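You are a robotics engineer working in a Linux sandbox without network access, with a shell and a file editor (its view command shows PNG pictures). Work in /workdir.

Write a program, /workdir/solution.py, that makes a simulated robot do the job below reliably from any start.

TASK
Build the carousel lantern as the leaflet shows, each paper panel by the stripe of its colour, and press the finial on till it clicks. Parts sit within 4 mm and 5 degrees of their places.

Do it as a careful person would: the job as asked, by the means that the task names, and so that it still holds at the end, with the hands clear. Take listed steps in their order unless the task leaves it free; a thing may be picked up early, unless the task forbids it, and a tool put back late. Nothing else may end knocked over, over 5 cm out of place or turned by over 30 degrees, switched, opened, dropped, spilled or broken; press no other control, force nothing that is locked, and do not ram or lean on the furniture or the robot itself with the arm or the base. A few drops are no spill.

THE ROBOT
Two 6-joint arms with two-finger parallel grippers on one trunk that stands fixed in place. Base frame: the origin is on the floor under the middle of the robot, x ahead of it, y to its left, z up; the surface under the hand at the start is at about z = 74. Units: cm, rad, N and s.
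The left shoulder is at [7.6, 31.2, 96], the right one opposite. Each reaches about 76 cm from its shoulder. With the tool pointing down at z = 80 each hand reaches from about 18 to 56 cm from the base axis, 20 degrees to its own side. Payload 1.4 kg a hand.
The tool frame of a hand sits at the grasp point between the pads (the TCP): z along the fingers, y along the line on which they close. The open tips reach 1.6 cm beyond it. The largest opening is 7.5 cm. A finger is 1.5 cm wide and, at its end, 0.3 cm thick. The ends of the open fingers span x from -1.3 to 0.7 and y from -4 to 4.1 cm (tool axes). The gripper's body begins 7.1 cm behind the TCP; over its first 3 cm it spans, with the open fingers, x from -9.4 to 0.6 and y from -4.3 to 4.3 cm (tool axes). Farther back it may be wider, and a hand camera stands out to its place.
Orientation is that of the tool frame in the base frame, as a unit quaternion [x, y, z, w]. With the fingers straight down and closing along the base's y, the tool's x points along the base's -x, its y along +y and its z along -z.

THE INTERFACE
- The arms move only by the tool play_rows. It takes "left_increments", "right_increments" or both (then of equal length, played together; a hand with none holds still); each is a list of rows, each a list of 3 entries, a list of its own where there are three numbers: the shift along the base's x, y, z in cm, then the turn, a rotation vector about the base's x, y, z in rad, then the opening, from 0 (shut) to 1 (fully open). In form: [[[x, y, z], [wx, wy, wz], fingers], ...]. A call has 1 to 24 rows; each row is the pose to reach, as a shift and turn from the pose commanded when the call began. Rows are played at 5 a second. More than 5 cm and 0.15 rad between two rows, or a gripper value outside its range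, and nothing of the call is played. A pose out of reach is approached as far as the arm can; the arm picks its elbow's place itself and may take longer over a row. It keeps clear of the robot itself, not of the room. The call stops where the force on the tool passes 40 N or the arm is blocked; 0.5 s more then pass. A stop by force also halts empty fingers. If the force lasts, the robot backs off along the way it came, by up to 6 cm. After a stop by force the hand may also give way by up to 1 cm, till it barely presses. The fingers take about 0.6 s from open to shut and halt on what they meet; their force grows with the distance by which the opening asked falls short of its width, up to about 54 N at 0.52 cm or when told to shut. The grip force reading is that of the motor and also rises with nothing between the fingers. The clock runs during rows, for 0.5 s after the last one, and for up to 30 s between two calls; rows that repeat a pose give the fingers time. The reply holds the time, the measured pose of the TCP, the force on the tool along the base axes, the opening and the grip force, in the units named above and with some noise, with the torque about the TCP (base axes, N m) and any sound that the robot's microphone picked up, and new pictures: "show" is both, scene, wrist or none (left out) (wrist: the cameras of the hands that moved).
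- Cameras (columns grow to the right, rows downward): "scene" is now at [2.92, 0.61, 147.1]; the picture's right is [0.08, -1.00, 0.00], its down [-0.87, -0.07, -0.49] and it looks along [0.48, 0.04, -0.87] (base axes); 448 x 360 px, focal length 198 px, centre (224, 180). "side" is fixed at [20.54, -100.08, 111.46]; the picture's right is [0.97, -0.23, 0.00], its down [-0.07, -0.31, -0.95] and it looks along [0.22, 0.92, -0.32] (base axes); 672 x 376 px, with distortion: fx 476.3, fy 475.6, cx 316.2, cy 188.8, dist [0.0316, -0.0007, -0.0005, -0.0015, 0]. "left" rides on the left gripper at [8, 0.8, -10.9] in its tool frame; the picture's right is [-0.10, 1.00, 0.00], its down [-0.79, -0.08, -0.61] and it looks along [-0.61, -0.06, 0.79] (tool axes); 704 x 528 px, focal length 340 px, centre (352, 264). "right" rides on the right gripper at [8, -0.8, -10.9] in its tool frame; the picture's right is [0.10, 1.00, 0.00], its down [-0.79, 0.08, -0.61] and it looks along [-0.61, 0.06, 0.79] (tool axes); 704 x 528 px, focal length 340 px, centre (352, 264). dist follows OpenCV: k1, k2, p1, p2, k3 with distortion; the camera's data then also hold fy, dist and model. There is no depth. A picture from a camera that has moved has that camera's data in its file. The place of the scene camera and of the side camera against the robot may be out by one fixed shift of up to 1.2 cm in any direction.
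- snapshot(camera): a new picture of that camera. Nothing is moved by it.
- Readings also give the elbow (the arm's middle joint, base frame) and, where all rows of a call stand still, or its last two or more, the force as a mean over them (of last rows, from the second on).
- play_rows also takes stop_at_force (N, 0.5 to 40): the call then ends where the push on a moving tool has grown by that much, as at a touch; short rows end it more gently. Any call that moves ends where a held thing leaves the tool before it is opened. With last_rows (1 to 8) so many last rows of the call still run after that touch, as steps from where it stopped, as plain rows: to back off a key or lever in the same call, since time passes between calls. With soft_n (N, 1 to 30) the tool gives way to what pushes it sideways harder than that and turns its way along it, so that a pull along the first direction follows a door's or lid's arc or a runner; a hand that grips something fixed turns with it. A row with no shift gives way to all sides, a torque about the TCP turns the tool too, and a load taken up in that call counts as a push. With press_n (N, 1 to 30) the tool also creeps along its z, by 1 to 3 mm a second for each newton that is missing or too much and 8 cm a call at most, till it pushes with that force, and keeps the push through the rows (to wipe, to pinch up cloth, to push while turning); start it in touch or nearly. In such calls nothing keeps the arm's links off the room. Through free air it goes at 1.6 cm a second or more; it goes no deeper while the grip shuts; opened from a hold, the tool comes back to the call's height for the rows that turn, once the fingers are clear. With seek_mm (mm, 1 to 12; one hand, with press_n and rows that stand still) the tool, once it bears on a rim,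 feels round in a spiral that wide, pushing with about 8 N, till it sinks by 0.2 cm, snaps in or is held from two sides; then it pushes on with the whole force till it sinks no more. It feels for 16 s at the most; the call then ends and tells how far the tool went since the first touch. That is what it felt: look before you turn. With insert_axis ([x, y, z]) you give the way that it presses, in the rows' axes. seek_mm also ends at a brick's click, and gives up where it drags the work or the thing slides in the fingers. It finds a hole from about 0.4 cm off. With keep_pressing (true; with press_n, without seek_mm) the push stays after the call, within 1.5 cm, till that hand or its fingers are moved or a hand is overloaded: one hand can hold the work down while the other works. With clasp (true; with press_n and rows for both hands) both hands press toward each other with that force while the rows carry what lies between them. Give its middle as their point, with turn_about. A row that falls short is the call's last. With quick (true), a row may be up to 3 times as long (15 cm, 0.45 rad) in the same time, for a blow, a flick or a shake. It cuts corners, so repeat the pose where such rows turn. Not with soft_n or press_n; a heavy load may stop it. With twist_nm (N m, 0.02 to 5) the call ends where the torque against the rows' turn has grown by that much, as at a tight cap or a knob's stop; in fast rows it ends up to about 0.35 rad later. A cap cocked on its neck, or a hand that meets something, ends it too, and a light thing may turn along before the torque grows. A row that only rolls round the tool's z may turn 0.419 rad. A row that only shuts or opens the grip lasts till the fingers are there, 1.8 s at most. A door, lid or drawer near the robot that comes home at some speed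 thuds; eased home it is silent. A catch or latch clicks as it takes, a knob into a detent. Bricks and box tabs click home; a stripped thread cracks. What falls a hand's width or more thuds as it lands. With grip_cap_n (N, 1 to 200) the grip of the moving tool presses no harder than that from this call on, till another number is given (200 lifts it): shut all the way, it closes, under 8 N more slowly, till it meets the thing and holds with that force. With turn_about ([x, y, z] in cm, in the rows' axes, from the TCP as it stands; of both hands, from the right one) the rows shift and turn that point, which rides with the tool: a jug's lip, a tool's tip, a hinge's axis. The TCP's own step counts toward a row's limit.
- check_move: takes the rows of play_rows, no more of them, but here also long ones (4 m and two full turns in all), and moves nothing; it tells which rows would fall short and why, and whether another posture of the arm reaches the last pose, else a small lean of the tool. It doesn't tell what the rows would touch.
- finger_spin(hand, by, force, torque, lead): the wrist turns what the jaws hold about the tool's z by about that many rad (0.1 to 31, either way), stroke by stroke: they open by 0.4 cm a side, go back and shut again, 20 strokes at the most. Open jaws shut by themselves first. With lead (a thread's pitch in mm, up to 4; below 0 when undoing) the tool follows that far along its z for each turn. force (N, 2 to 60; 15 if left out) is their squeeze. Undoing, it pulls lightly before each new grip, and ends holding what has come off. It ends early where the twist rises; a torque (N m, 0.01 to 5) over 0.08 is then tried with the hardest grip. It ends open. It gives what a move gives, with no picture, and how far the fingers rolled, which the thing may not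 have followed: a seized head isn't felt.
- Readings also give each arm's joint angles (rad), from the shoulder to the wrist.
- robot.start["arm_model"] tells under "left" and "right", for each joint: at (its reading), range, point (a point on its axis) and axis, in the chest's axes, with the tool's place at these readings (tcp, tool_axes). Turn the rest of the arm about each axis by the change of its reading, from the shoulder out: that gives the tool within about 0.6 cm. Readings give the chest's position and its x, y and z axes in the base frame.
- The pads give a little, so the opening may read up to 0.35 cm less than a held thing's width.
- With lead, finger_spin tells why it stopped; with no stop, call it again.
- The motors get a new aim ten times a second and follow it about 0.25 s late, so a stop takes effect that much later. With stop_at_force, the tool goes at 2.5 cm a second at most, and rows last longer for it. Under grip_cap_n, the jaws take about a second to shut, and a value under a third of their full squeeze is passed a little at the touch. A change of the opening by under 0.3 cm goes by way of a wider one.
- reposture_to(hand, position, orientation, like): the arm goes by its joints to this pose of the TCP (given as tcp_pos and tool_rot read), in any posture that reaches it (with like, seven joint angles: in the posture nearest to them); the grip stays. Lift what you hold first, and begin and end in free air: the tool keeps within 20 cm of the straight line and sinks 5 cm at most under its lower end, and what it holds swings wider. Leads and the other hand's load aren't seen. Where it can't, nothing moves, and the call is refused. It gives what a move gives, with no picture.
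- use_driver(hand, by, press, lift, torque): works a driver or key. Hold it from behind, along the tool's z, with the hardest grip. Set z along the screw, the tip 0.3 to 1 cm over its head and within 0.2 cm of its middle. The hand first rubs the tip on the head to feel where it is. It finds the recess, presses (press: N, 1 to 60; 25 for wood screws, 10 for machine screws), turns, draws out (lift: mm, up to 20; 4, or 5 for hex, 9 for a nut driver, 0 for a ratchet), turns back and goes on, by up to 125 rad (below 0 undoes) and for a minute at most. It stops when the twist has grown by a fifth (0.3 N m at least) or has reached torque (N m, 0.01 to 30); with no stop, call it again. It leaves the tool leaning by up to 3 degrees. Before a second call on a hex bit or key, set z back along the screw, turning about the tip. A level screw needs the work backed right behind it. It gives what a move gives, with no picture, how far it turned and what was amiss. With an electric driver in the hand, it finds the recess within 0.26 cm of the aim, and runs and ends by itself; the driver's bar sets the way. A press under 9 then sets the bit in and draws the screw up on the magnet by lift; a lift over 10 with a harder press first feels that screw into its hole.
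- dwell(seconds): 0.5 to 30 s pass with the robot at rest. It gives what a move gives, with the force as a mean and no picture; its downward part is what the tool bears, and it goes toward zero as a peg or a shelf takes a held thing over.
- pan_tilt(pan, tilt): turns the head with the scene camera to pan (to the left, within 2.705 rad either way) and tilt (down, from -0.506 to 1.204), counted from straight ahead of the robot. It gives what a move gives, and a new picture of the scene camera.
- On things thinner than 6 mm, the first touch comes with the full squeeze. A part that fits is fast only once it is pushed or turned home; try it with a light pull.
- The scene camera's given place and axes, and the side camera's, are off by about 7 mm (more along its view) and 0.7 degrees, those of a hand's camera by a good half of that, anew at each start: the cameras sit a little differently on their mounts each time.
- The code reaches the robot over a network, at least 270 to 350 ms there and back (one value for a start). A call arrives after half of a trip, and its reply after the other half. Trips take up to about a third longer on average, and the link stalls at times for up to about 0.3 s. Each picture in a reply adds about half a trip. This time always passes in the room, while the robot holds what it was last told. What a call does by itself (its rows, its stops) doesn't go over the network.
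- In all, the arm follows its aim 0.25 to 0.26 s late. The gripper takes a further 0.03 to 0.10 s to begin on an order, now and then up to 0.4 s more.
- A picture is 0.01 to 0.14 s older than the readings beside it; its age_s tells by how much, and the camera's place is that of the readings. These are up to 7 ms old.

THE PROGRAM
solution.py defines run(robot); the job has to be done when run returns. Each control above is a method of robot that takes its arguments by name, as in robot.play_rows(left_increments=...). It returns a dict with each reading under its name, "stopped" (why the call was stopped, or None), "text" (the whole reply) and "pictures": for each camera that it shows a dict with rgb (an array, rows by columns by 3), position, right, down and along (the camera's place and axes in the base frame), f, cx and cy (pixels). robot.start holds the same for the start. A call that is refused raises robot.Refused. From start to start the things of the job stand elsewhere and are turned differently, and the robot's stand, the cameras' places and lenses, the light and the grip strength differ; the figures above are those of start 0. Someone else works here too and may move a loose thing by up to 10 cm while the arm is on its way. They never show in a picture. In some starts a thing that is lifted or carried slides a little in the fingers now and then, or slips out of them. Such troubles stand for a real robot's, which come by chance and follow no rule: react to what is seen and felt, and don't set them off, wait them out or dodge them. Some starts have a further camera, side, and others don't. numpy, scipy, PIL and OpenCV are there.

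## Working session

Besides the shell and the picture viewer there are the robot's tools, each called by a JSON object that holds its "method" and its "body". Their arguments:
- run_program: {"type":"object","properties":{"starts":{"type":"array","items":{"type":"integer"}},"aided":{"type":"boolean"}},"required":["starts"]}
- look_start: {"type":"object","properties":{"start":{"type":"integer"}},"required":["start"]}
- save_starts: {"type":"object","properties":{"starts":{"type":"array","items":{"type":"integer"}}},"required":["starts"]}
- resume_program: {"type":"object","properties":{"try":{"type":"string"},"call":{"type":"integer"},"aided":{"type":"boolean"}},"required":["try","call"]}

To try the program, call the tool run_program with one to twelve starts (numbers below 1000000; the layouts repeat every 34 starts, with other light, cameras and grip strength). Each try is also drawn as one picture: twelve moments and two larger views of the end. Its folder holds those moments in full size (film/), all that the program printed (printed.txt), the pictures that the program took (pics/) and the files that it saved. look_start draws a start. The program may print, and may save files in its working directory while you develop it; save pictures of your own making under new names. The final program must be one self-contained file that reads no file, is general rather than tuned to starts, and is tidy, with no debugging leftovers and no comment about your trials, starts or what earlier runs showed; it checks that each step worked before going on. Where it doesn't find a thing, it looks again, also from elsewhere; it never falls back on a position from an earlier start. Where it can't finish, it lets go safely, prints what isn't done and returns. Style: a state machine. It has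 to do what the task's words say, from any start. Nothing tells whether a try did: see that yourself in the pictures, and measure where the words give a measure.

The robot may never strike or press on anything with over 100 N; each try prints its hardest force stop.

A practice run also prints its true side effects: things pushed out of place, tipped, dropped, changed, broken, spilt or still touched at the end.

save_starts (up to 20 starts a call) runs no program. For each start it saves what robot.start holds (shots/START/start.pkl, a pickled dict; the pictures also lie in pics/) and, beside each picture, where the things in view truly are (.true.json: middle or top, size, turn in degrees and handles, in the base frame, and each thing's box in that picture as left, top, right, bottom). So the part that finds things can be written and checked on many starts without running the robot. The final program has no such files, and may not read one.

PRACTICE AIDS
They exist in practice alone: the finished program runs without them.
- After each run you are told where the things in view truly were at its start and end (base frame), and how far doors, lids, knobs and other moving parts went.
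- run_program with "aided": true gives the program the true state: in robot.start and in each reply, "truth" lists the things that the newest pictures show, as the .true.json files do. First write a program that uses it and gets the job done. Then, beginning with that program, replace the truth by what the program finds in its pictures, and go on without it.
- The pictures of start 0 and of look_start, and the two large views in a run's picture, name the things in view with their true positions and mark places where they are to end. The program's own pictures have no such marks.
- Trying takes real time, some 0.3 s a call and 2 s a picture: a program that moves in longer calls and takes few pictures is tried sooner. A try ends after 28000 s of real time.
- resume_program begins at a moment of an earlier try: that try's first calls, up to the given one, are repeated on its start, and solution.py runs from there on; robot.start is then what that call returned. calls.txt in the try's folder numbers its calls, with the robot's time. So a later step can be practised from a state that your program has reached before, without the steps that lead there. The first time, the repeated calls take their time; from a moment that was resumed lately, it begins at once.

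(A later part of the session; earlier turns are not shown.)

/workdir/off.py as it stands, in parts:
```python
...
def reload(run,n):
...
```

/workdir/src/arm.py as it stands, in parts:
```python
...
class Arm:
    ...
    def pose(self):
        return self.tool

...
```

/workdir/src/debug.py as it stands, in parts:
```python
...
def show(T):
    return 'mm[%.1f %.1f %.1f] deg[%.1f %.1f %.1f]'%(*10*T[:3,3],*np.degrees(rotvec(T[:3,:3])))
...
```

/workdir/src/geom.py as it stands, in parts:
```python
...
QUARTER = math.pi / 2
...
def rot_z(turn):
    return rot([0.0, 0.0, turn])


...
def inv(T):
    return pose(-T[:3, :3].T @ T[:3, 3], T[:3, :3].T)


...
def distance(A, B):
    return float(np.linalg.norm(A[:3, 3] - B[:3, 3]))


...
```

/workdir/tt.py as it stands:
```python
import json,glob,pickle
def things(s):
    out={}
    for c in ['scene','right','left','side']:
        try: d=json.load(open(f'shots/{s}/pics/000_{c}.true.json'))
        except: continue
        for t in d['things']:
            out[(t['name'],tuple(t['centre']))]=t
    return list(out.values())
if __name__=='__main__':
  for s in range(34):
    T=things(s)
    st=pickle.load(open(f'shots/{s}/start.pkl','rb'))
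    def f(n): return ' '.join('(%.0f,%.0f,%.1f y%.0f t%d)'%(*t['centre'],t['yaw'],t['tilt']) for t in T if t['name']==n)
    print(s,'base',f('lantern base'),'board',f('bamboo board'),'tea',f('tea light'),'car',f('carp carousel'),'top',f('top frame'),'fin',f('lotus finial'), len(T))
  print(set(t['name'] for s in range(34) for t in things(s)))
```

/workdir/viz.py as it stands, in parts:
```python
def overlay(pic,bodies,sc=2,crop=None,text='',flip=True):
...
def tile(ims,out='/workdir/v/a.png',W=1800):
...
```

View /workdir/v/a.png

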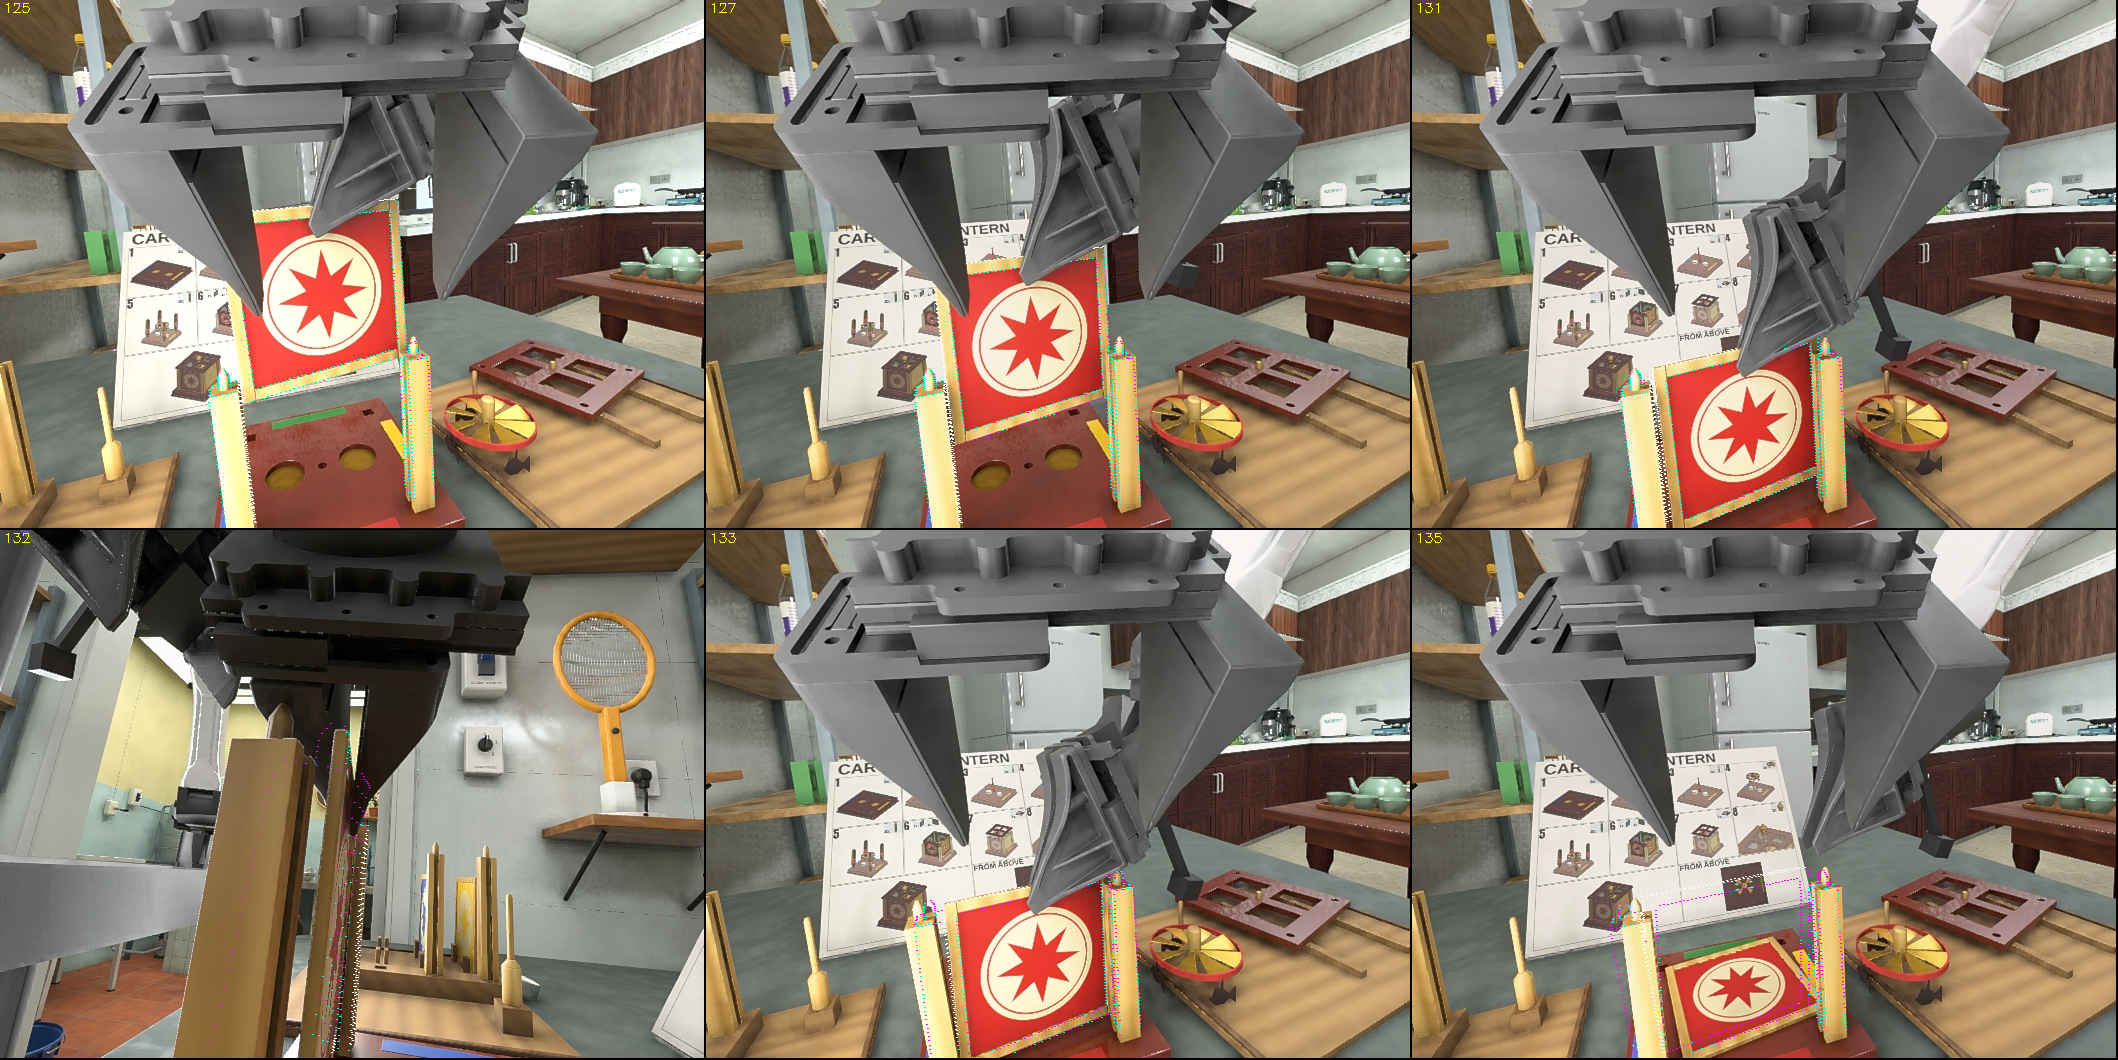

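```bash
cd /workdir; awk '$1>=264 && $1<=325' runs/012_start0/log.txt | grep -v nudge | cut -c1-150
```

```text
 264   PIC 65 right call 160
 264     see base 0.92 chi 5 len 1659 mm[0.3 -1.0 0.6] deg[-0.1 0.0 -0.1]
 264     see post 2 0.93 chi 2 len 368 mm[0.5 -0.2 2.4] deg[-0.4 1.3 1.0]
 264   PIC 66 left call 161
 264     see base 0.98 chi 3 len 1124 mm[0.3 0.2 0.1] deg[0.0 -0.0 0.0]
 264     see post 2 0.97 chi 6 len 767 mm[-0.5 -0.0 -0.1] deg[0.1 -1.1 0.1]
 264 >> DONE post 2 mm[0.3 -0.2 0.4] deg[0.1 0.1 0.6]
 264 ==== FETCH red 1.48 right cpu 24.96
 264 rest left 2
 270 go right 4 gap 1.64 from 1.69
 278   PIC 67 right call 165
 278     MISS rack 0.54 chi 0 len 318 
 278     see red 0.86 chi 0 len 179 mm[-0.4 -0.6 -1.1] deg[-0.1 1.7 -0.0]
 281   PIC 68 right call 167
 281     see rack 0.56 chi 2 len 372 mm[-0.6 -2.9 -1.7] deg[-0.5 0.1 0.1]
 281     see red 0.75 chi 4 len 490 mm[-0.9 0.5 -0.1] deg[0.1 -0.1 0.2]
 286 set mm[0.5 0.6 -0.3] deg[-0.3 -0.1 0.2]
 288 grip red 0.29 53.10
 288   PIC 69 right call 172
 288     see red 0.72 chi 1 len 471 mm[0.3 -1.1 1.6] deg[-0.7 -0.4 0.3]
 291   PIC 70 right call 174
 291     see red 0.78 chi 0 len 460 mm[-0.3 0.8 0.4] deg[0.0 0.1 0.1]
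 291 held mm[3.0 -0.2 -0.1] deg[-0.0 -0.8 0.5]
 291 go right 4 gap 0.62 from -0.05
 300   PIC 71 right call 177
 300     see red 0.75 chi 0 len 464 mm[-0.1 -0.7 -0.3] deg[0.1 0.1 -0.0]
 300 go left 3 gap 2.70 from 3.31
 307   PIC 72 right call 179
 307     see red 0.75 chi 0 len 464 mm[0.0 -0.3 -0.1] deg[0.0 0.0 0.0]
 307   PIC 73 left call 180
 307     see base 0.96 chi 0 len 776 mm[0.2 -0.0 0.1] deg[0.0 -0.0 -0.0]
 307     see post 1 0.89 chi 6 len 292 mm[-0.3 0.3 0.4] deg[-0.1 0.1 -0.1]
 307     see post 2 0.98 chi 4 len 801 mm[-0.1 -0.0 -0.2] deg[-0.1 -0.1 -0.0]
 307     see red 0.98 chi 3 len 940 mm[-0.2 4.3 2.0] deg[1.1 -0.0 0.1]
 310   PIC 74 right call 182
 310     see red 0.75 chi 0 len 484 mm[0.0 -0.2 -0.1] deg[-0.0 0.0 0.0]
 310   PIC 75 left call 183
 310     see base 0.97 chi 2 len 774 mm[0.2 -0.0 -0.1] deg[-0.0 0.0 0.0]
 310     see post 1 0.86 chi 1 len 270 mm[-0.0 0.0 0.1] deg[-0.0 0.0 -0.0]
 310     see post 2 0.99 chi 2 len 821 mm[-0.1 -0.1 -0.0] deg[-0.0 0.0 -0.1]
 310     see red 0.96 chi 2 len 954 mm[0.5 -0.5 0.2] deg[-0.1 -0.1 -0.0]
 310   lined [-1.5 -0.2  2.9] [-0.1 -0.1 -0.2]
 318   PIC 76 right call 189
 318     see post 1 0.98 chi 2 len 42 mm[0.0 1.2 1.1] deg[0.1 -0.1 0.1]
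 318     see red 0.73 chi 0 len 468 mm[-0.0 -0.1 -0.0] deg[-0.0 0.0 0.0]
 318   PIC 77 left call 190
 318     see base 0.96 chi 2 len 758 mm[0.3 0.2 -0.1] deg[0.0 0.0 0.0]
 318     see post 1 0.73 chi 1 len 281 mm[-0.0 0.0 0.0] deg[-0.0 0.0 -0.0]
 318     see post 2 0.98 chi 1 len 783 mm[-0.0 -0.1 -0.1] deg[-0.0 0.0 -0.1]
 318     see red 0.97 chi 9 len 946 mm[0.0 0.8 1.0] deg[0.1 -0.2 0.0]
 318   lined [ 0.5  0.2 -0.1] [-0.1  0.1 -0.1]
 323   PIC 78 right call 192
 323     see post 1 0.91 chi 6 len 81 mm[-6.0 2.8 0.2] deg[0.2 0.5 0.5]
 323     see red 0.74 chi 1 len 495 mm[-0.0 -0.0 -0.0] deg[0.0 0.0 0.0]
 323   PIC 79 left call 193
 323     see base 0.96 chi 1 len 753 mm[0.1 0.1 -0.1] deg[0.0 -0.0 0.0]
 323     see post 1 0.81 chi 40 len 288 mm[0.4 0.0 0.3] deg[-0.4 -0.0 0.0]
 323     see post 2 0.98 chi 696 len 742 mm[-0.1 0.2 -0.6] deg[-1.2 -0.7 -0.2]
 323     see red 0.95 chi 123 len 993 mm[-3.7 2.2 -0.6] deg[0.1 0.1 0.5]
 323 >> x red mm[-3.4 -1.0 -11.9] deg[-0.8 2.9 1.6] byread [ -4.8  -1.  -11.1] F [-2.5  1.4 -0.9] lag [ 1.2  7.8 -6.5  8.8 11.5 -2.1]
```

```bash
cd /workdir; cat > /tmp/a.py <<'E'
exec(open('/workdir/off.py').read())
ims=[]
for n in (74,76,78,79,124,126):
    pic,B=reload('012_0',n);ims.append(overlay(pic,[B['red'],B['post 1'],B['post 2'],B['base']],1,None,str(n)))
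tile(ims,W=2200)
E
python /tmp/a.py;  awk '$1>=324 && $1<=490' runs/012_start0/log.txt | grep -v nudge | grep -E 'PIC|post|>>' | cut -c1-100 | head -90
```

```text
 329   PIC 80 right call 196
 329     see post 1 0.68 chi 2 len 65 mm[2.2 2.5 3.5] deg[0.4 -0.5 0.2]
 329   PIC 81 left call 197
 329     see post 1 0.89 chi 27 len 284 mm[-0.1 0.0 -0.5] deg[0.3 0.1 0.0]
 329     see post 2 0.99 chi 424 len 766 mm[-0.5 -0.8 -0.4] deg[1.4 0.6 -0.5]
 334   PIC 82 right call 201
 334     see post 1 0.77 chi 2 len 51 mm[0.5 -0.5 -0.6] deg[-0.0 0.1 -0.1]
 334   PIC 83 left call 202
 334     see post 1 0.86 chi 0 len 284 mm[-0.0 0.0 0.0] deg[-0.0 0.0 -0.0]
 334     see post 2 0.99 chi 1 len 777 mm[0.0 -0.1 -0.0] deg[0.0 -0.0 -0.0]
 343   PIC 84 right call 208
 343   PIC 85 left call 209
 343     see post 1 0.80 chi 1 len 282 mm[-0.0 -0.0 -0.1] deg[-0.0 0.0 -0.0]
 343     see post 2 0.99 chi 1 len 804 mm[-0.1 -0.0 -0.0] deg[0.1 -0.0 -0.0]
 349   PIC 86 right call 213
 349     see post 1 1.00 chi 9 len 41 mm[-0.1 -1.2 -1.5] deg[-0.2 0.2 -0.1]
 349   PIC 87 left call 214
 349     see post 1 0.82 chi 0 len 263 mm[-0.0 0.0 -0.0] deg[0.0 0.0 -0.0]
 349     see post 2 0.99 chi 1 len 804 mm[-0.0 -0.1 -0.0] deg[0.0 -0.0 -0.0]
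 360   PIC 88 right call 221
 360     see post 1 1.00 chi 0 len 87 mm[-1.4 0.8 0.1] deg[0.1 0.1 0.1]
 360   PIC 89 left call 222
 360     see post 1 0.85 chi 1 len 271 mm[-0.0 0.0 -0.0] deg[-0.0 0.0 -0.0]
 360     see post 2 0.99 chi 22 len 752 mm[-0.0 0.1 0.0] deg[-0.0 -0.1 -0.0]
 360 >> u red mm[-0.8 -0.5 -7.9] deg[-1.2 0.5 -0.4] byread [-2.2  0.1 -7.4] F [-2.   0.4  0. ] lag [
 365   PIC 90 right call 225
 365     see post 1 0.94 chi 0 len 43 mm[0.5 -0.2 -0.0] deg[-0.0 -0.0 -0.0]
 365   PIC 91 left call 226
 365     see post 1 0.87 chi 0 len 273 mm[-0.0 0.0 0.0] deg[-0.0 0.0 -0.0]
 365     see post 2 0.99 chi 1 len 781 mm[-0.0 -0.0 0.0] deg[0.0 -0.0 -0.0]
 368   PIC 92 right call 228
 368   PIC 93 left call 229
 368     see post 1 0.80 chi 0 len 280 mm[-0.0 0.0 0.0] deg[-0.0 0.0 -0.0]
 368     see post 2 0.99 chi 2 len 805 mm[-0.0 -0.1 -0.0] deg[0.0 0.0 0.0]
 373   PIC 94 right call 231
 373     see post 1 0.95 chi 1 len 39 mm[-0.1 1.2 1.1] deg[0.2 -0.1 0.1]
 373   PIC 95 left call 232
 373     see post 1 0.88 chi 757 len 269 mm[1.6 -0.0 -0.6] deg[-1.7 0.1 -0.0]
 373     see post 2 0.98 chi 2555 len 659 mm[0.1 -0.0 -1.8] deg[2.0 1.7 -0.5]
 373 >> x red mm[-1.9 1.6 0.5] deg[0.8 1.5 -1.0] byread [1.5 5.5 0.9] F [-3.3  1.9  2.1] lag [ -0.1 
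 377   PIC 96 right call 235
 377     see post 1 1.00 chi 1 len 28 mm[-2.5 0.6 -0.4] deg[0.0 0.2 0.1]
 377   PIC 97 left call 236
 377     see post 1 0.83 chi 217 len 276 mm[-0.1 0.3 -0.6] deg[1.0 0.5 -0.0]
 377     see post 2 0.99 chi 1722 len 811 mm[-0.8 -2.6 -3.3] deg[1.8 -3.4 -0.0]
 386   PIC 98 right call 242
 386     see post 1 0.99 chi 3 len 43 mm[-1.7 0.7 0.5] deg[0.1 -0.0 0.1]
 386   PIC 99 left call 243
 386     see post 1 0.90 chi 62 len 277 mm[-0.4 0.1 0.0] deg[0.6 0.2 -0.0]
 386     see post 2 0.99 chi 2 len 796 mm[-0.0 0.2 0.4] deg[-0.2 0.1 0.0]
 395   PIC 100 right call 249
 395     see post 1 0.99 chi 0 len 47 mm[-0.6 0.0 -0.1] deg[-0.0 0.0 0.0]
 395   PIC 101 left call 250
 395     see post 1 0.87 chi 2 len 281 mm[-0.0 0.1 -0.0] deg[-0.0 0.0 0.1]
 395     see post 2 1.00 chi 2 len 796 mm[-0.0 0.2 0.3] deg[-0.2 0.1 0.0]
 403   PIC 102 right call 256
 403     see post 1 1.00 chi 0 len 47 mm[-0.3 -0.0 -0.1] deg[-0.0 0.0 0.0]
 403   PIC 103 left call 257
 403     see post 1 0.89 chi 1 len 281 mm[0.0 -0.1 -0.0] deg[-0.0 0.0 -0.0]
 403     see post 2 1.00 chi 1 len 796 mm[0.1 0.1 0.2] deg[-0.1 0.1 0.0]
 414   PIC 104 right call 264
 414     see post 1 0.97 chi 2 len 86 mm[-2.4 1.3 0.1] deg[0.1 0.1 0.3]
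 414   PIC 105 left call 265
 414     see post 1 0.89 chi 21 len 279 mm[-0.0 -0.1 -0.2] deg[-0.1 -0.0 0.0]
 414     see post 2 0.99 chi 112 len 779 mm[0.1 0.2 -0.7] deg[-0.7 -0.2 0.3]
 414 >> u red mm[0.4 -0.5 -7.7] deg[-1.2 -1.5 0.7] byread [-2.  -0.  -7.1] F [-2.  -0.2 -0.8] lag [ 
 419   PIC 106 right call 268
 419     see post 1 0.99 chi 0 len 55 mm[1.3 -0.5 0.0] deg[-0.0 -0.1 -0.1]
 419   PIC 107 left call 269
 419     see post 1 0.72 chi 4 len 280 mm[-0.0 -0.1 0.1] deg[-0.0 0.0 -0.0]
 419     see post 2 0.98 chi 79 len 796 mm[-0.1 -0.2 1.2] deg[0.0 0.5 0.1]
 425   PIC 108 right call 273
 425     see post 1 0.98 chi 1 len 55 mm[0.2 0.3 0.4] deg[0.0 -0.0 0.0]
 425   PIC 109 left call 274
 425     see post 1 0.89 chi 2 len 279 mm[-0.0 0.0 0.1] deg[0.0 0.0 -0.0]
 425     see post 2 0.99 chi 2 len 794 mm[-0.1 0.1 0.4] deg[-0.1 0.1 -0.0]
 433   PIC 110 right call 280
 433     see post 1 1.00 chi 0 len 51 mm[-0.1 -0.2 -0.3] deg[-0.0 0.0 -0.0]
 433   PIC 111 left call 281
 433     see post 1 0.89 chi 2 len 279 mm[-0.0 -0.0 0.0] deg[0.0 0.0 -0.0]
 433     see post 2 0.99 chi 1 len 794 mm[-0.0 0.1 0.2] deg[-0.1 0.1 -0.0]
 442   PIC 112 right call 287
 442   PIC 113 left call 288
 442     see post 1 0.88 chi 1 len 278 mm[-0.0 -0.0 0.0] deg[0.0 0.0 -0.0]
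 442     see post 2 0.99 chi 1 len 794 mm[0.0 0.0 0.2] deg[-0.1 0.1 -0.0]
 454   PIC 114 right call 295
 454     see post 1 0.85 chi 0 len 62 mm[-0.6 0.9 0.5] deg[0.1 0.0 0.1]
 454   PIC 115 left call 296
 454     see post 1 0.89 chi 221 len 260 mm[0.9 0.0 -0.3] deg[-0.9 0.1 0.0]
 454     see post 2 0.98 chi 2268 len 519 mm[-0.0 -0.5 -2.6] deg[2.3 1.8 -0.1]
```

View /workdir/v/a.png

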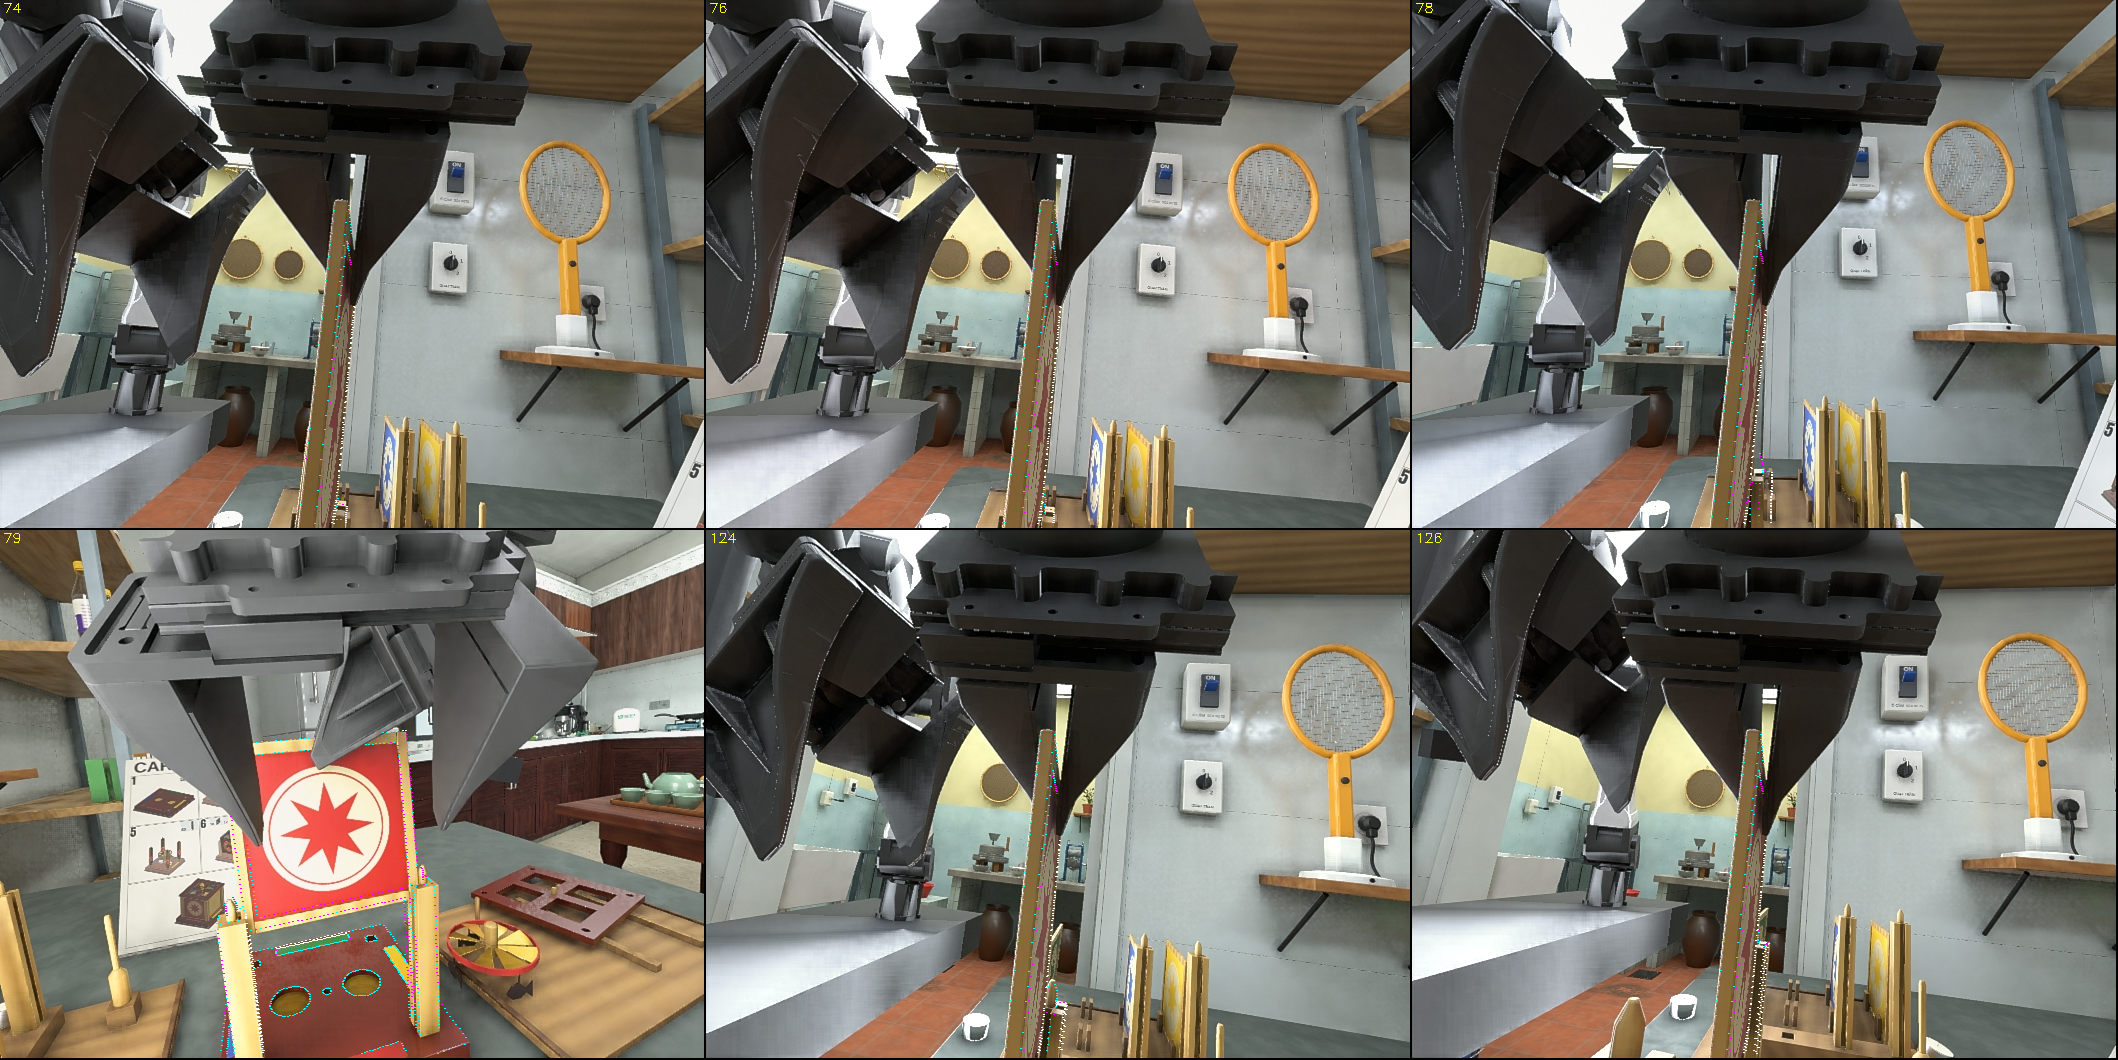

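```bash
cd /workdir; cat > /tmp/a.py <<'E'
exec(open('/workdir/off.py').read())
for n in list(range(73,136,2)):
    d=pickle.loads(zlib.decompress(open(f'runs/012_start0/p{n:03d}.pkl','rb').read()));L={b[0]:b[2] for b in d['state']['bodies']}
    S=[pose(turn=rot_z(k*QUARTER))@pose((-7,7,0)) for k in range(4)]
    print(n,[show(inv(min(S,key=lambda T:distance(T,L[p])))@L[p]) for p in ('post 1','post 2')])
E
python /tmp/a.py
```

```text
73 ['mm[0.2 0.1 -0.0] deg[0.1 -0.1 -0.0]', 'mm[0.3 -0.2 0.4] deg[0.1 0.1 0.6]']
75 ['mm[0.2 0.2 0.1] deg[0.1 -0.1 -0.1]', 'mm[0.2 -0.2 0.3] deg[0.1 0.0 0.6]']
77 ['mm[0.2 0.3 0.1] deg[0.1 -0.1 -0.0]', 'mm[0.1 -0.3 0.3] deg[0.1 0.0 0.5]']
79 ['mm[0.2 0.3 0.2] deg[0.0 -0.1 -0.0]', 'mm[0.1 -0.3 0.3] deg[0.1 0.0 0.4]']
81 ['mm[0.7 0.3 0.5] deg[-0.3 -0.1 -0.0]', 'mm[0.1 -0.1 -0.3] deg[-1.1 -0.7 0.2]']
83 ['mm[0.7 0.3 -0.1] deg[0.0 -0.0 0.0]', 'mm[-0.5 -0.8 -0.7] deg[0.2 -0.0 -0.3]']
85 ['mm[0.7 0.3 0.1] deg[0.0 -0.1 0.1]', 'mm[-0.4 -0.9 -0.6] deg[0.3 -0.1 -0.3]']
87 ['mm[0.6 0.3 0.0] deg[-0.0 -0.1 0.0]', 'mm[-0.5 -0.9 -0.7] deg[0.3 -0.1 -0.4]']
89 ['mm[0.5 0.3 0.1] deg[0.0 -0.1 0.0]', 'mm[-0.5 -0.9 -0.7] deg[0.4 -0.1 -0.4]']
91 ['mm[0.4 0.3 0.2] deg[0.0 -0.1 0.0]', 'mm[-0.5 -1.0 -0.7] deg[0.3 -0.1 -0.4]']
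93 ['mm[0.3 0.3 0.2] deg[0.0 -0.1 0.0]', 'mm[-0.5 -1.0 -0.7] deg[0.4 -0.2 -0.4]']
95 ['mm[0.3 0.3 0.2] deg[0.0 -0.1 0.0]', 'mm[-0.5 -1.0 -0.8] deg[0.4 -0.2 -0.4]']
97 ['mm[1.9 0.1 -0.5] deg[-1.7 -0.2 -0.0]', 'mm[-0.5 -0.9 -2.6] deg[2.4 1.5 -0.9]']
99 ['mm[1.4 0.4 -0.7] deg[-0.6 0.2 -0.0]', 'mm[-1.5 -3.5 -6.1] deg[4.2 -1.9 -1.0]']
101 ['mm[0.5 0.4 -0.3] deg[0.0 0.1 -0.1]', 'mm[-1.5 -3.3 -5.7] deg[4.0 -1.7 -1.0]']
103 ['mm[0.3 0.5 -0.1] deg[0.0 0.0 0.0]', 'mm[-1.5 -3.2 -5.4] deg[3.8 -1.6 -0.9]']
105 ['mm[0.3 0.4 0.0] deg[0.0 -0.1 0.1]', 'mm[-1.4 -3.1 -5.2] deg[3.6 -1.6 -0.9]']
107 ['mm[-0.2 0.3 0.1] deg[-0.0 -0.1 0.0]', 'mm[-1.3 -2.9 -5.9] deg[3.0 -1.8 -0.7]']
109 ['mm[-0.2 0.3 0.1] deg[-0.0 -0.1 0.0]', 'mm[-1.4 -3.2 -4.7] deg[3.0 -1.3 -0.6]']
111 ['mm[-0.3 0.3 0.2] deg[-0.0 -0.1 0.0]', 'mm[-1.5 -3.1 -4.4] deg[2.9 -1.2 -0.6]']
113 ['mm[-0.3 0.3 0.2] deg[-0.0 -0.1 0.0]', 'mm[-1.5 -3.1 -4.2] deg[2.7 -1.1 -0.6]']
115 ['mm[-0.3 0.3 0.2] deg[-0.0 -0.0 0.0]', 'mm[-1.5 -3.1 -4.0] deg[2.6 -1.1 -0.6]']
117 ['mm[0.6 0.2 -0.1] deg[-0.9 -0.0 0.1]', 'mm[-1.5 -3.4 -6.7] deg[4.9 0.8 -0.7]']
119 ['mm[0.3 0.3 -0.1] deg[-0.1 0.2 0.1]', 'mm[-2.9 -6.3 -12.1] deg[7.0 -2.9 -0.5]']
121 ['mm[0.0 0.3 0.0] deg[-0.0 0.1 0.1]', 'mm[-2.8 -6.1 -11.9] deg[6.9 -2.9 -0.5]']
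123 ['mm[-0.2 0.2 0.2] deg[-0.0 0.0 0.1]', 'mm[-2.7 -5.8 -11.1] deg[6.6 -2.8 -0.5]']
125 ['mm[-0.2 0.3 0.2] deg[-0.0 -0.0 0.1]', 'mm[-2.6 -5.6 -10.6] deg[6.6 -2.8 -0.5]']
127 ['mm[-0.4 0.2 0.3] deg[-0.0 0.0 0.1]', 'mm[-2.5 -5.4 -10.4] deg[6.5 -2.7 -0.4]']
129 ['mm[-0.1 0.3 0.3] deg[0.0 -0.1 0.1]', 'mm[-2.5 -5.3 -10.4] deg[6.4 -2.7 -0.4]']
131 ['mm[-0.0 0.3 0.4] deg[0.0 -0.1 0.1]', 'mm[-2.4 -5.2 -10.1] deg[6.4 -2.7 -0.4]']
133 ['mm[-0.1 0.3 0.3] deg[0.0 -0.0 0.1]', 'mm[-2.4 -5.1 -10.0] deg[6.4 -2.7 -0.4]']
135 ['mm[1.3 -0.1 0.1] deg[-2.9 -0.3 -0.3]', 'mm[-2.6 -4.7 -9.5] deg[6.8 -1.8 -0.6]']
```

```bash
cd /workdir; for d in runs/012_* runs/011_* runs/010_*; do echo $d $(stat -c %y $d/p001.pkl | cut -c12-19) $(stat -c %y $d/log.txt | cut -c12-19) $(stat -c %y $d/film.png | cut -c12-19) $(stat -c %y $d/calls.txt | cut -c12-19) pics $(ls $d/pics/*.png | wc -l) $(tail -1 $d/log.txt) calls $(wc -l < $d/calls.txt); done; ls -la --time-style=full-iso src/ex9.py solution.py; du -sh runs; df -h /workdir | tail -1; head -30 runs/012_start0/calls.txt
```

```text
runs/012_start0 20:09:57 20:29:31 00:00:00 00:00:00 pics 140 533 END cpu 42.42 calls 351
runs/012_start11 20:10:41 20:27:56 00:00:00 00:00:00 pics 132 436 END cpu 43.75 calls 286
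runs/012_start12 20:09:10 20:27:07 00:00:00 00:00:00 pics 162 412 END cpu 32.68 calls 289
runs/012_start16 20:10:44 20:35:36 00:00:00 00:00:00 pics 220 605 END cpu 40.80 calls 441
runs/012_start20 20:09:58 20:12:28 00:00:00 00:00:00 pics 20 88 END cpu 12.20 calls 36
runs/012_start23 20:09:12 20:26:30 00:00:00 00:00:00 pics 149 434 END cpu 37.42 calls 277
runs/012_start25 20:10:39 20:36:57 00:00:00 00:00:00 pics 228 683 END cpu 45.85 calls 515
runs/012_start32 20:09:55 20:31:31 00:00:00 00:00:00 pics 184 517 END cpu 43.50 calls 366
runs/012_start33 20:09:12 20:15:17 00:00:00 00:00:00 pics 53 164 END cpu 16.15 calls 100
runs/012_start36 20:09:12 20:25:54 00:00:00 00:00:00 pics 116 419 END cpu 35.77 calls 261
runs/012_start7 20:10:41 20:15:15 00:00:00 00:00:00 pics 31 135 END cpu 14.99 calls 70
runs/012_start9 20:09:57 20:24:27 00:00:00 00:00:00 pics 125 368 END cpu 34.05 calls 223
runs/011_start0 00:00:00 00:00:00 pics 4 calls 98
runs/011_start12 00:00:00 00:00:00 pics 4 calls 98
runs/011_start2 00:00:00 00:00:00 pics 4 calls 98
runs/010_start12 19:23:49 19:28:38 00:00:00 00:00:00 pics 52 calls 94
runs/010_start16 19:23:50 19:44:39 00:00:00 00:00:00 pics 190 calls 449
runs/010_start2 19:22:54 19:42:45 00:00:00 00:00:00 pics 174 calls 419
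runs/010_start20 19:22:53 19:25:04 00:00:00 00:00:00 pics 15 calls 32
runs/010_start25 19:22:55 19:25:21 00:00:00 00:00:00 pics 15 calls 35
runs/010_start3 19:22:55 19:24:55 00:00:00 00:00:00 pics 17 calls 32
-rw-r--r-- 1 agent agent 96767 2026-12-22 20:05:30.862267281 +0000 solution.py
-rw-r--r-- 1 agent agent  6705 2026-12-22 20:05:30.850267281 +0000 src/ex9.py
1.7G	runs
/dev/vda        252G  3.3G   78G   5% /
1 3.1 s play_rows
2 7.6 s play_rows
3 8.9 s pan_tilt
4 9.4 s snapshot
5 20.7 s play_rows
6 26.4 s play_rows
7 29.6 s play_rows
8 30.0 s snapshot
9 33.4 s play_rows
10 33.7 s snapshot
11 37.2 s play_rows
12 37.5 s snapshot
13 42.3 s play_rows
14 47.5 s play_rows
15 47.8 s snapshot
16 51.7 s play_rows
17 52.0 s snapshot
18 55.9 s play_rows
19 56.2 s snapshot
20 60.2 s play_rows
21 64.2 s play_rows
22 64.5 s snapshot
23 67.1 s play_rows
24 70.2 s play_rows
25 70.6 s snapshot
26 73.7 s play_rows
27 74.1 s snapshot
28 75.8 s play_rows
29 77.3 s play_rows
30 78.7 s play_rowsstat: cannot statx 'runs/011_start0/p001.pkl': No such file or directory
stat: cannot statx 'runs/011_start0/log.txt': No such file or directory
tail: cannot open 'runs/011_start0/log.txt' for reading: No such file or directory
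stat: cannot statx 'runs/011_start12/p001.pkl': No such file or directory
stat: cannot statx 'runs/011_start12/log.txt': No such file or directory
tail: cannot open 'runs/011_start12/log.txt' for reading: No such file or directory
stat: cannot statx 'runs/011_start2/p001.pkl': No such file or directory
stat: cannot statx 'runs/011_start2/log.txt': No such file or directory
tail: cannot open 'runs/011_start2/log.txt' for reading: No such file or directory
```

```bash
cd /workdir; cat t10.py; (time python t10.py 1 5 13) 2>&1 | cut -c1-250 | tail -40
```

```text
import tt
exec(open('off.py').read())
for s in map(int,sys.argv[1:]):
    t0=time.time();rig=Rig(Stub(pickle.load(open(f'shots/{s}/start.pkl','rb'))));kit=kit_from_truth(rig,tt.things(s));w=rig.world;out=[]
    parts=kit.lights+[kit.spindle,kit.carousel]+kit.posts+sorted(kit.panels,key=lambda p:p.pose()[0,3])+[kit.frame,kit.finial]
    for p in parts:
        pl=p.places();t1=time.time()
        if isinstance(p,Post): pl=[max(pl,key=lambda T:T[0,3]-.5*T[1,3])]
        P=Placing(p,pl);b=P.best_pick()
        out.append(p.name[:2]+':'+('%s%.0f%s'%(b[1].hand[0],b[0],'' if P.direct(b[1],b[2])[0]<9 else 'H') if b[0]<math.inf else 'NO')+('(%.0fs)'%(time.time()-t1) if time.time()-t1>3 else ''));p.parent=None;p.local=pl[0]
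    print(s,kit.base.pose()[:2,3].round(),kit.rack.pose()[:2,3].round(),' '.join(out),'%.0fs'%(time.time()-t0),flush=True)
1 [45. -6.] [46. 24.] te:r2 te:r1 sp:l0 ca:r0 po:l16H po:r3 po:l2 po:l1 gr:r4 re:l4 bl:l3 ye:NO fr:r0 fi:r0 5s
5 [49. -3.] [46. 30.] te:l1 te:r1 sp:l0 ca:r1 po:l16H po:r3 po:l2 po:l1 gr:l13H re:l1 bl:l1 ye:l21H fr:r1 fi:r1 5s
13 [45. -3.] [52. 30.] te:l2 te:l2 sp:l0 ca:r0 po:l16H po:l3 po:l3 po:l1 gr:l11H re:l1 bl:l3 ye:NO fr:r1 fi:r1 4s

real	0m14.974s
user	0m13.268s
sys	0m1.870s
```

```bash
cd /workdir; (python t10.py $(seq 0 2 33) > /tmp/e.txt 2>&1 & python t10.py $(seq 1 2 33) > /tmp/o.txt 2>&1; wait); sort -n /tmp/e.txt /tmp/o.txt | cut -c1-200
```

```text
0 [ 43. -11.] [42. 20.] te:NO te:r1 sp:l0 ca:r0 po:l19H po:l2 po:r2 po:l1 gr:r1 re:r1 bl:l2 ye:l15H fr:r0 fi:r0 6s
1 [45. -6.] [46. 24.] te:r2 te:r1 sp:l0 ca:r0 po:l16H po:r3 po:l2 po:l1 gr:r4 re:l4 bl:l3 ye:NO fr:r0 fi:r0 6s
2 [42. -3.] [42. 30.] te:l1 te:l1 sp:l0 ca:r0 po:l16H po:l1 po:l2 po:l1 gr:l1 re:l5 bl:l2 ye:l1 fr:r0 fi:r0 6s
3 [32. -2.] [42. 30.] te:l2 te:l1 sp:l0 ca:r0 po:l4 po:l1 po:l2 po:l1 gr:l1 re:l0 bl:l0 ye:l1 fr:r0 fi:r0 6s
4 [46. -0.] [46. 30.] te:l1 te:l2 sp:l0 ca:r0 po:l16H po:l3 po:l2 po:l1 gr:l1 re:l11H bl:l2 ye:l4 fr:r1 fi:r1 6s
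5 [49. -3.] [46. 30.] te:l1 te:r1 sp:l0 ca:r1 po:l16H po:r3 po:l2 po:l1 gr:l13H re:l1 bl:l1 ye:l21H fr:r1 fi:r1 5s
6 [42. -4.] [46. 24.] te:l4 te:NO sp:l0 ca:r0 po:l16H po:l1 po:l2 po:l1 gr:l1 re:l8 bl:l8 ye:NO fr:r0 fi:r0 5s
7 [ 46. -18.] [46. 14.] te:r1 te:l2 sp:r1 ca:r0 po:r4 po:r2 po:r2 po:l1 gr:r6 re:r2 bl:l4 ye:r21H fr:r1 fi:r0 6s
8 [ 52. -10.] [52. 20.] te:l4 te:r1 sp:l1 ca:r1 po:NO po:r3 po:r4 po:l1 gr:NO re:r11H bl:NO ye:NO fr:r1 fi:r1 6s
9 [36. -8.] [42. 24.] te:l2 te:l4 sp:l0 ca:r0 po:l17H po:l1 po:l2 po:l1 gr:r3 re:l0 bl:l11H ye:l2 fr:r0 fi:r0 6s
10 [ 48. -10.] [46. 20.] te:r1 te:l2 sp:l1 ca:r0 po:l23H po:r3 po:r3 po:l1 gr:NO re:r3 bl:l6 ye:NO fr:r0 fi:r1 7s
11 [ 43. -10.] [42. 20.] te:l4 te:l6 sp:l0 ca:r0 po:r18H po:l2 po:r2 po:l1 gr:r1 re:r1 bl:l2 ye:r12H fr:r0 fi:r0 6s
12 [40. -2.] [46. 30.] te:l1 te:l2 sp:l0 ca:r0 po:l17H po:l1 po:l2 po:l1 gr:l0 re:l2 bl:l2 ye:l4 fr:r0 fi:r0 6s
13 [45. -3.] [52. 30.] te:l2 te:l2 sp:l0 ca:r0 po:l16H po:l3 po:l3 po:l1 gr:l11H re:l1 bl:l3 ye:NO fr:r1 fi:r1 3s
14 [50. -2.] [47. 30.] te:NO te:r1 sp:l0 ca:r1 po:l20H po:l2 po:l5 po:l1 gr:l1 re:l7 bl:l3 ye:l3 fr:r1 fi:r1 4s
15 [50. -6.] [46. 24.] te:r1 te:r1 sp:l0 ca:r1 po:l17H po:r3 po:l4 po:l1 gr:NO re:l2 bl:l3 ye:NO fr:r1 fi:r1 4s
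16 [34.  3.] [42. 34.] te:r1 te:l1 sp:l0 ca:r0 po:l2 po:l1 po:l2 po:l1 gr:l0 re:l1 bl:l1 ye:l0 fr:r0 fi:r0 5s
17 [ 40. -12.] [46. 20.] te:r1 te:r1 sp:l0 ca:r0 po:r3 po:l1 po:l20H po:l1 gr:r1 re:r3 bl:l8 ye:NO fr:r0 fi:r0 4s
18 [49. -8.] [46. 24.] te:r1 te:r1 sp:l1 ca:r0 po:l18H po:r3 po:l3 po:l1 gr:r4 re:l5 bl:l3 ye:NO fr:r1 fi:r3 5s
19 [ 41. -14.] [46. 19.] te:l4 te:l5 sp:l0 ca:r0 po:r6 po:l2 po:r2 po:l1 gr:r1 re:l1 bl:l17H ye:l2 fr:r0 fi:r0 6s
20 [ 44. -14.] [42. 20.] te:r1 te:l1 sp:l1 ca:r0 po:r5 po:l2 po:r2 po:l1 gr:r2 re:r1 bl:r4 ye:l16H fr:r0 fi:r0 5s
21 [33. -2.] [36. 30.] te:NO te:l2 sp:l0 ca:r0 po:l3 po:l2 po:l1 po:l1 gr:l0 re:l0 bl:l1 ye:l6 fr:r0 fi:r1 4s
22 [49. -5.] [46. 24.] te:l1 te:NO sp:l0 ca:r0 po:l23H po:r3 po:l5 po:l1 gr:r16H re:l2 bl:l3 ye:NO fr:r2 fi:r1 4s
23 [42. -0.] [42. 30.] te:l1 te:l2 sp:l0 ca:r0 po:l16H po:l1 po:l2 po:l1 gr:l2 re:l0 bl:l0 ye:l3 fr:r0 fi:NO 4s
24 [ 53. -17.] [52. 14.] te:NO te:l2 sp:r1 ca:r0 po:NO po:r3 po:r2 po:l2 gr:NO re:r4 bl:r12H ye:NO fr:r1 fi:r1 5s
25 [44. -8.] [42. 24.] te:l2 te:r1 sp:l0 ca:r0 po:l17H po:l1 po:r5 po:l1 gr:r5 re:l2 bl:l2 ye:l13H fr:r0 fi:r0 6s
26 [48. -4.] [52. 30.] te:r1 te:NO sp:l0 ca:r0 po:l17H po:l2 po:l3 po:l1 gr:l15H re:l1 bl:l3 ye:NO fr:r1 fi:r1 4s
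27 [ 33. -10.] [42. 20.] te:l3 te:l2 sp:l0 ca:r0 po:r9 po:l1 po:r2 po:l1 gr:r1 re:l2 bl:l3 ye:l2 fr:r0 fi:r1 5s
28 [ 45. -12.] [46. 20.] te:l5 te:r1 sp:l1 ca:r0 po:l21H po:r2 po:r4 po:l1 gr:r1 re:r16H bl:l13H ye:NO fr:r0 fi:r0 5s
29 [ 47. -16.] [46. 14.] te:NO te:r1 sp:r1 ca:r0 po:r6 po:r2 po:r2 po:l1 gr:r3 re:r1 bl:l3 ye:r20H fr:r0 fi:r0 5s
30 [55. -3.] [52. 30.] te:r1 te:l1 sp:l1 ca:r1 po:l16H po:r5 po:l4 po:l1 gr:NO re:l4 bl:l4 ye:NO fr:r2 fi:l2 4s
31 [49. -7.] [46. 24.] te:r1 te:l2 sp:l1 ca:r0 po:l17H po:r3 po:l4 po:l1 gr:r4 re:NO bl:l12H ye:NO fr:r1 fi:r1 5s
32 [ 42. -10.] [42. 20.] te:r2 te:l2 sp:l0 ca:r0 po:r6 po:l2 po:r2 po:l1 gr:r2 re:r1 bl:l2 ye:l16H fr:r0 fi:r0 5s
33 [44. -6.] [46. 24.] te:l6 te:l1 sp:l0 ca:r0 po:l19H po:l1 po:l4 po:l1 gr:r11H re:l1 bl:l2 ye:NO fr:r0 fi:r0 5s
```

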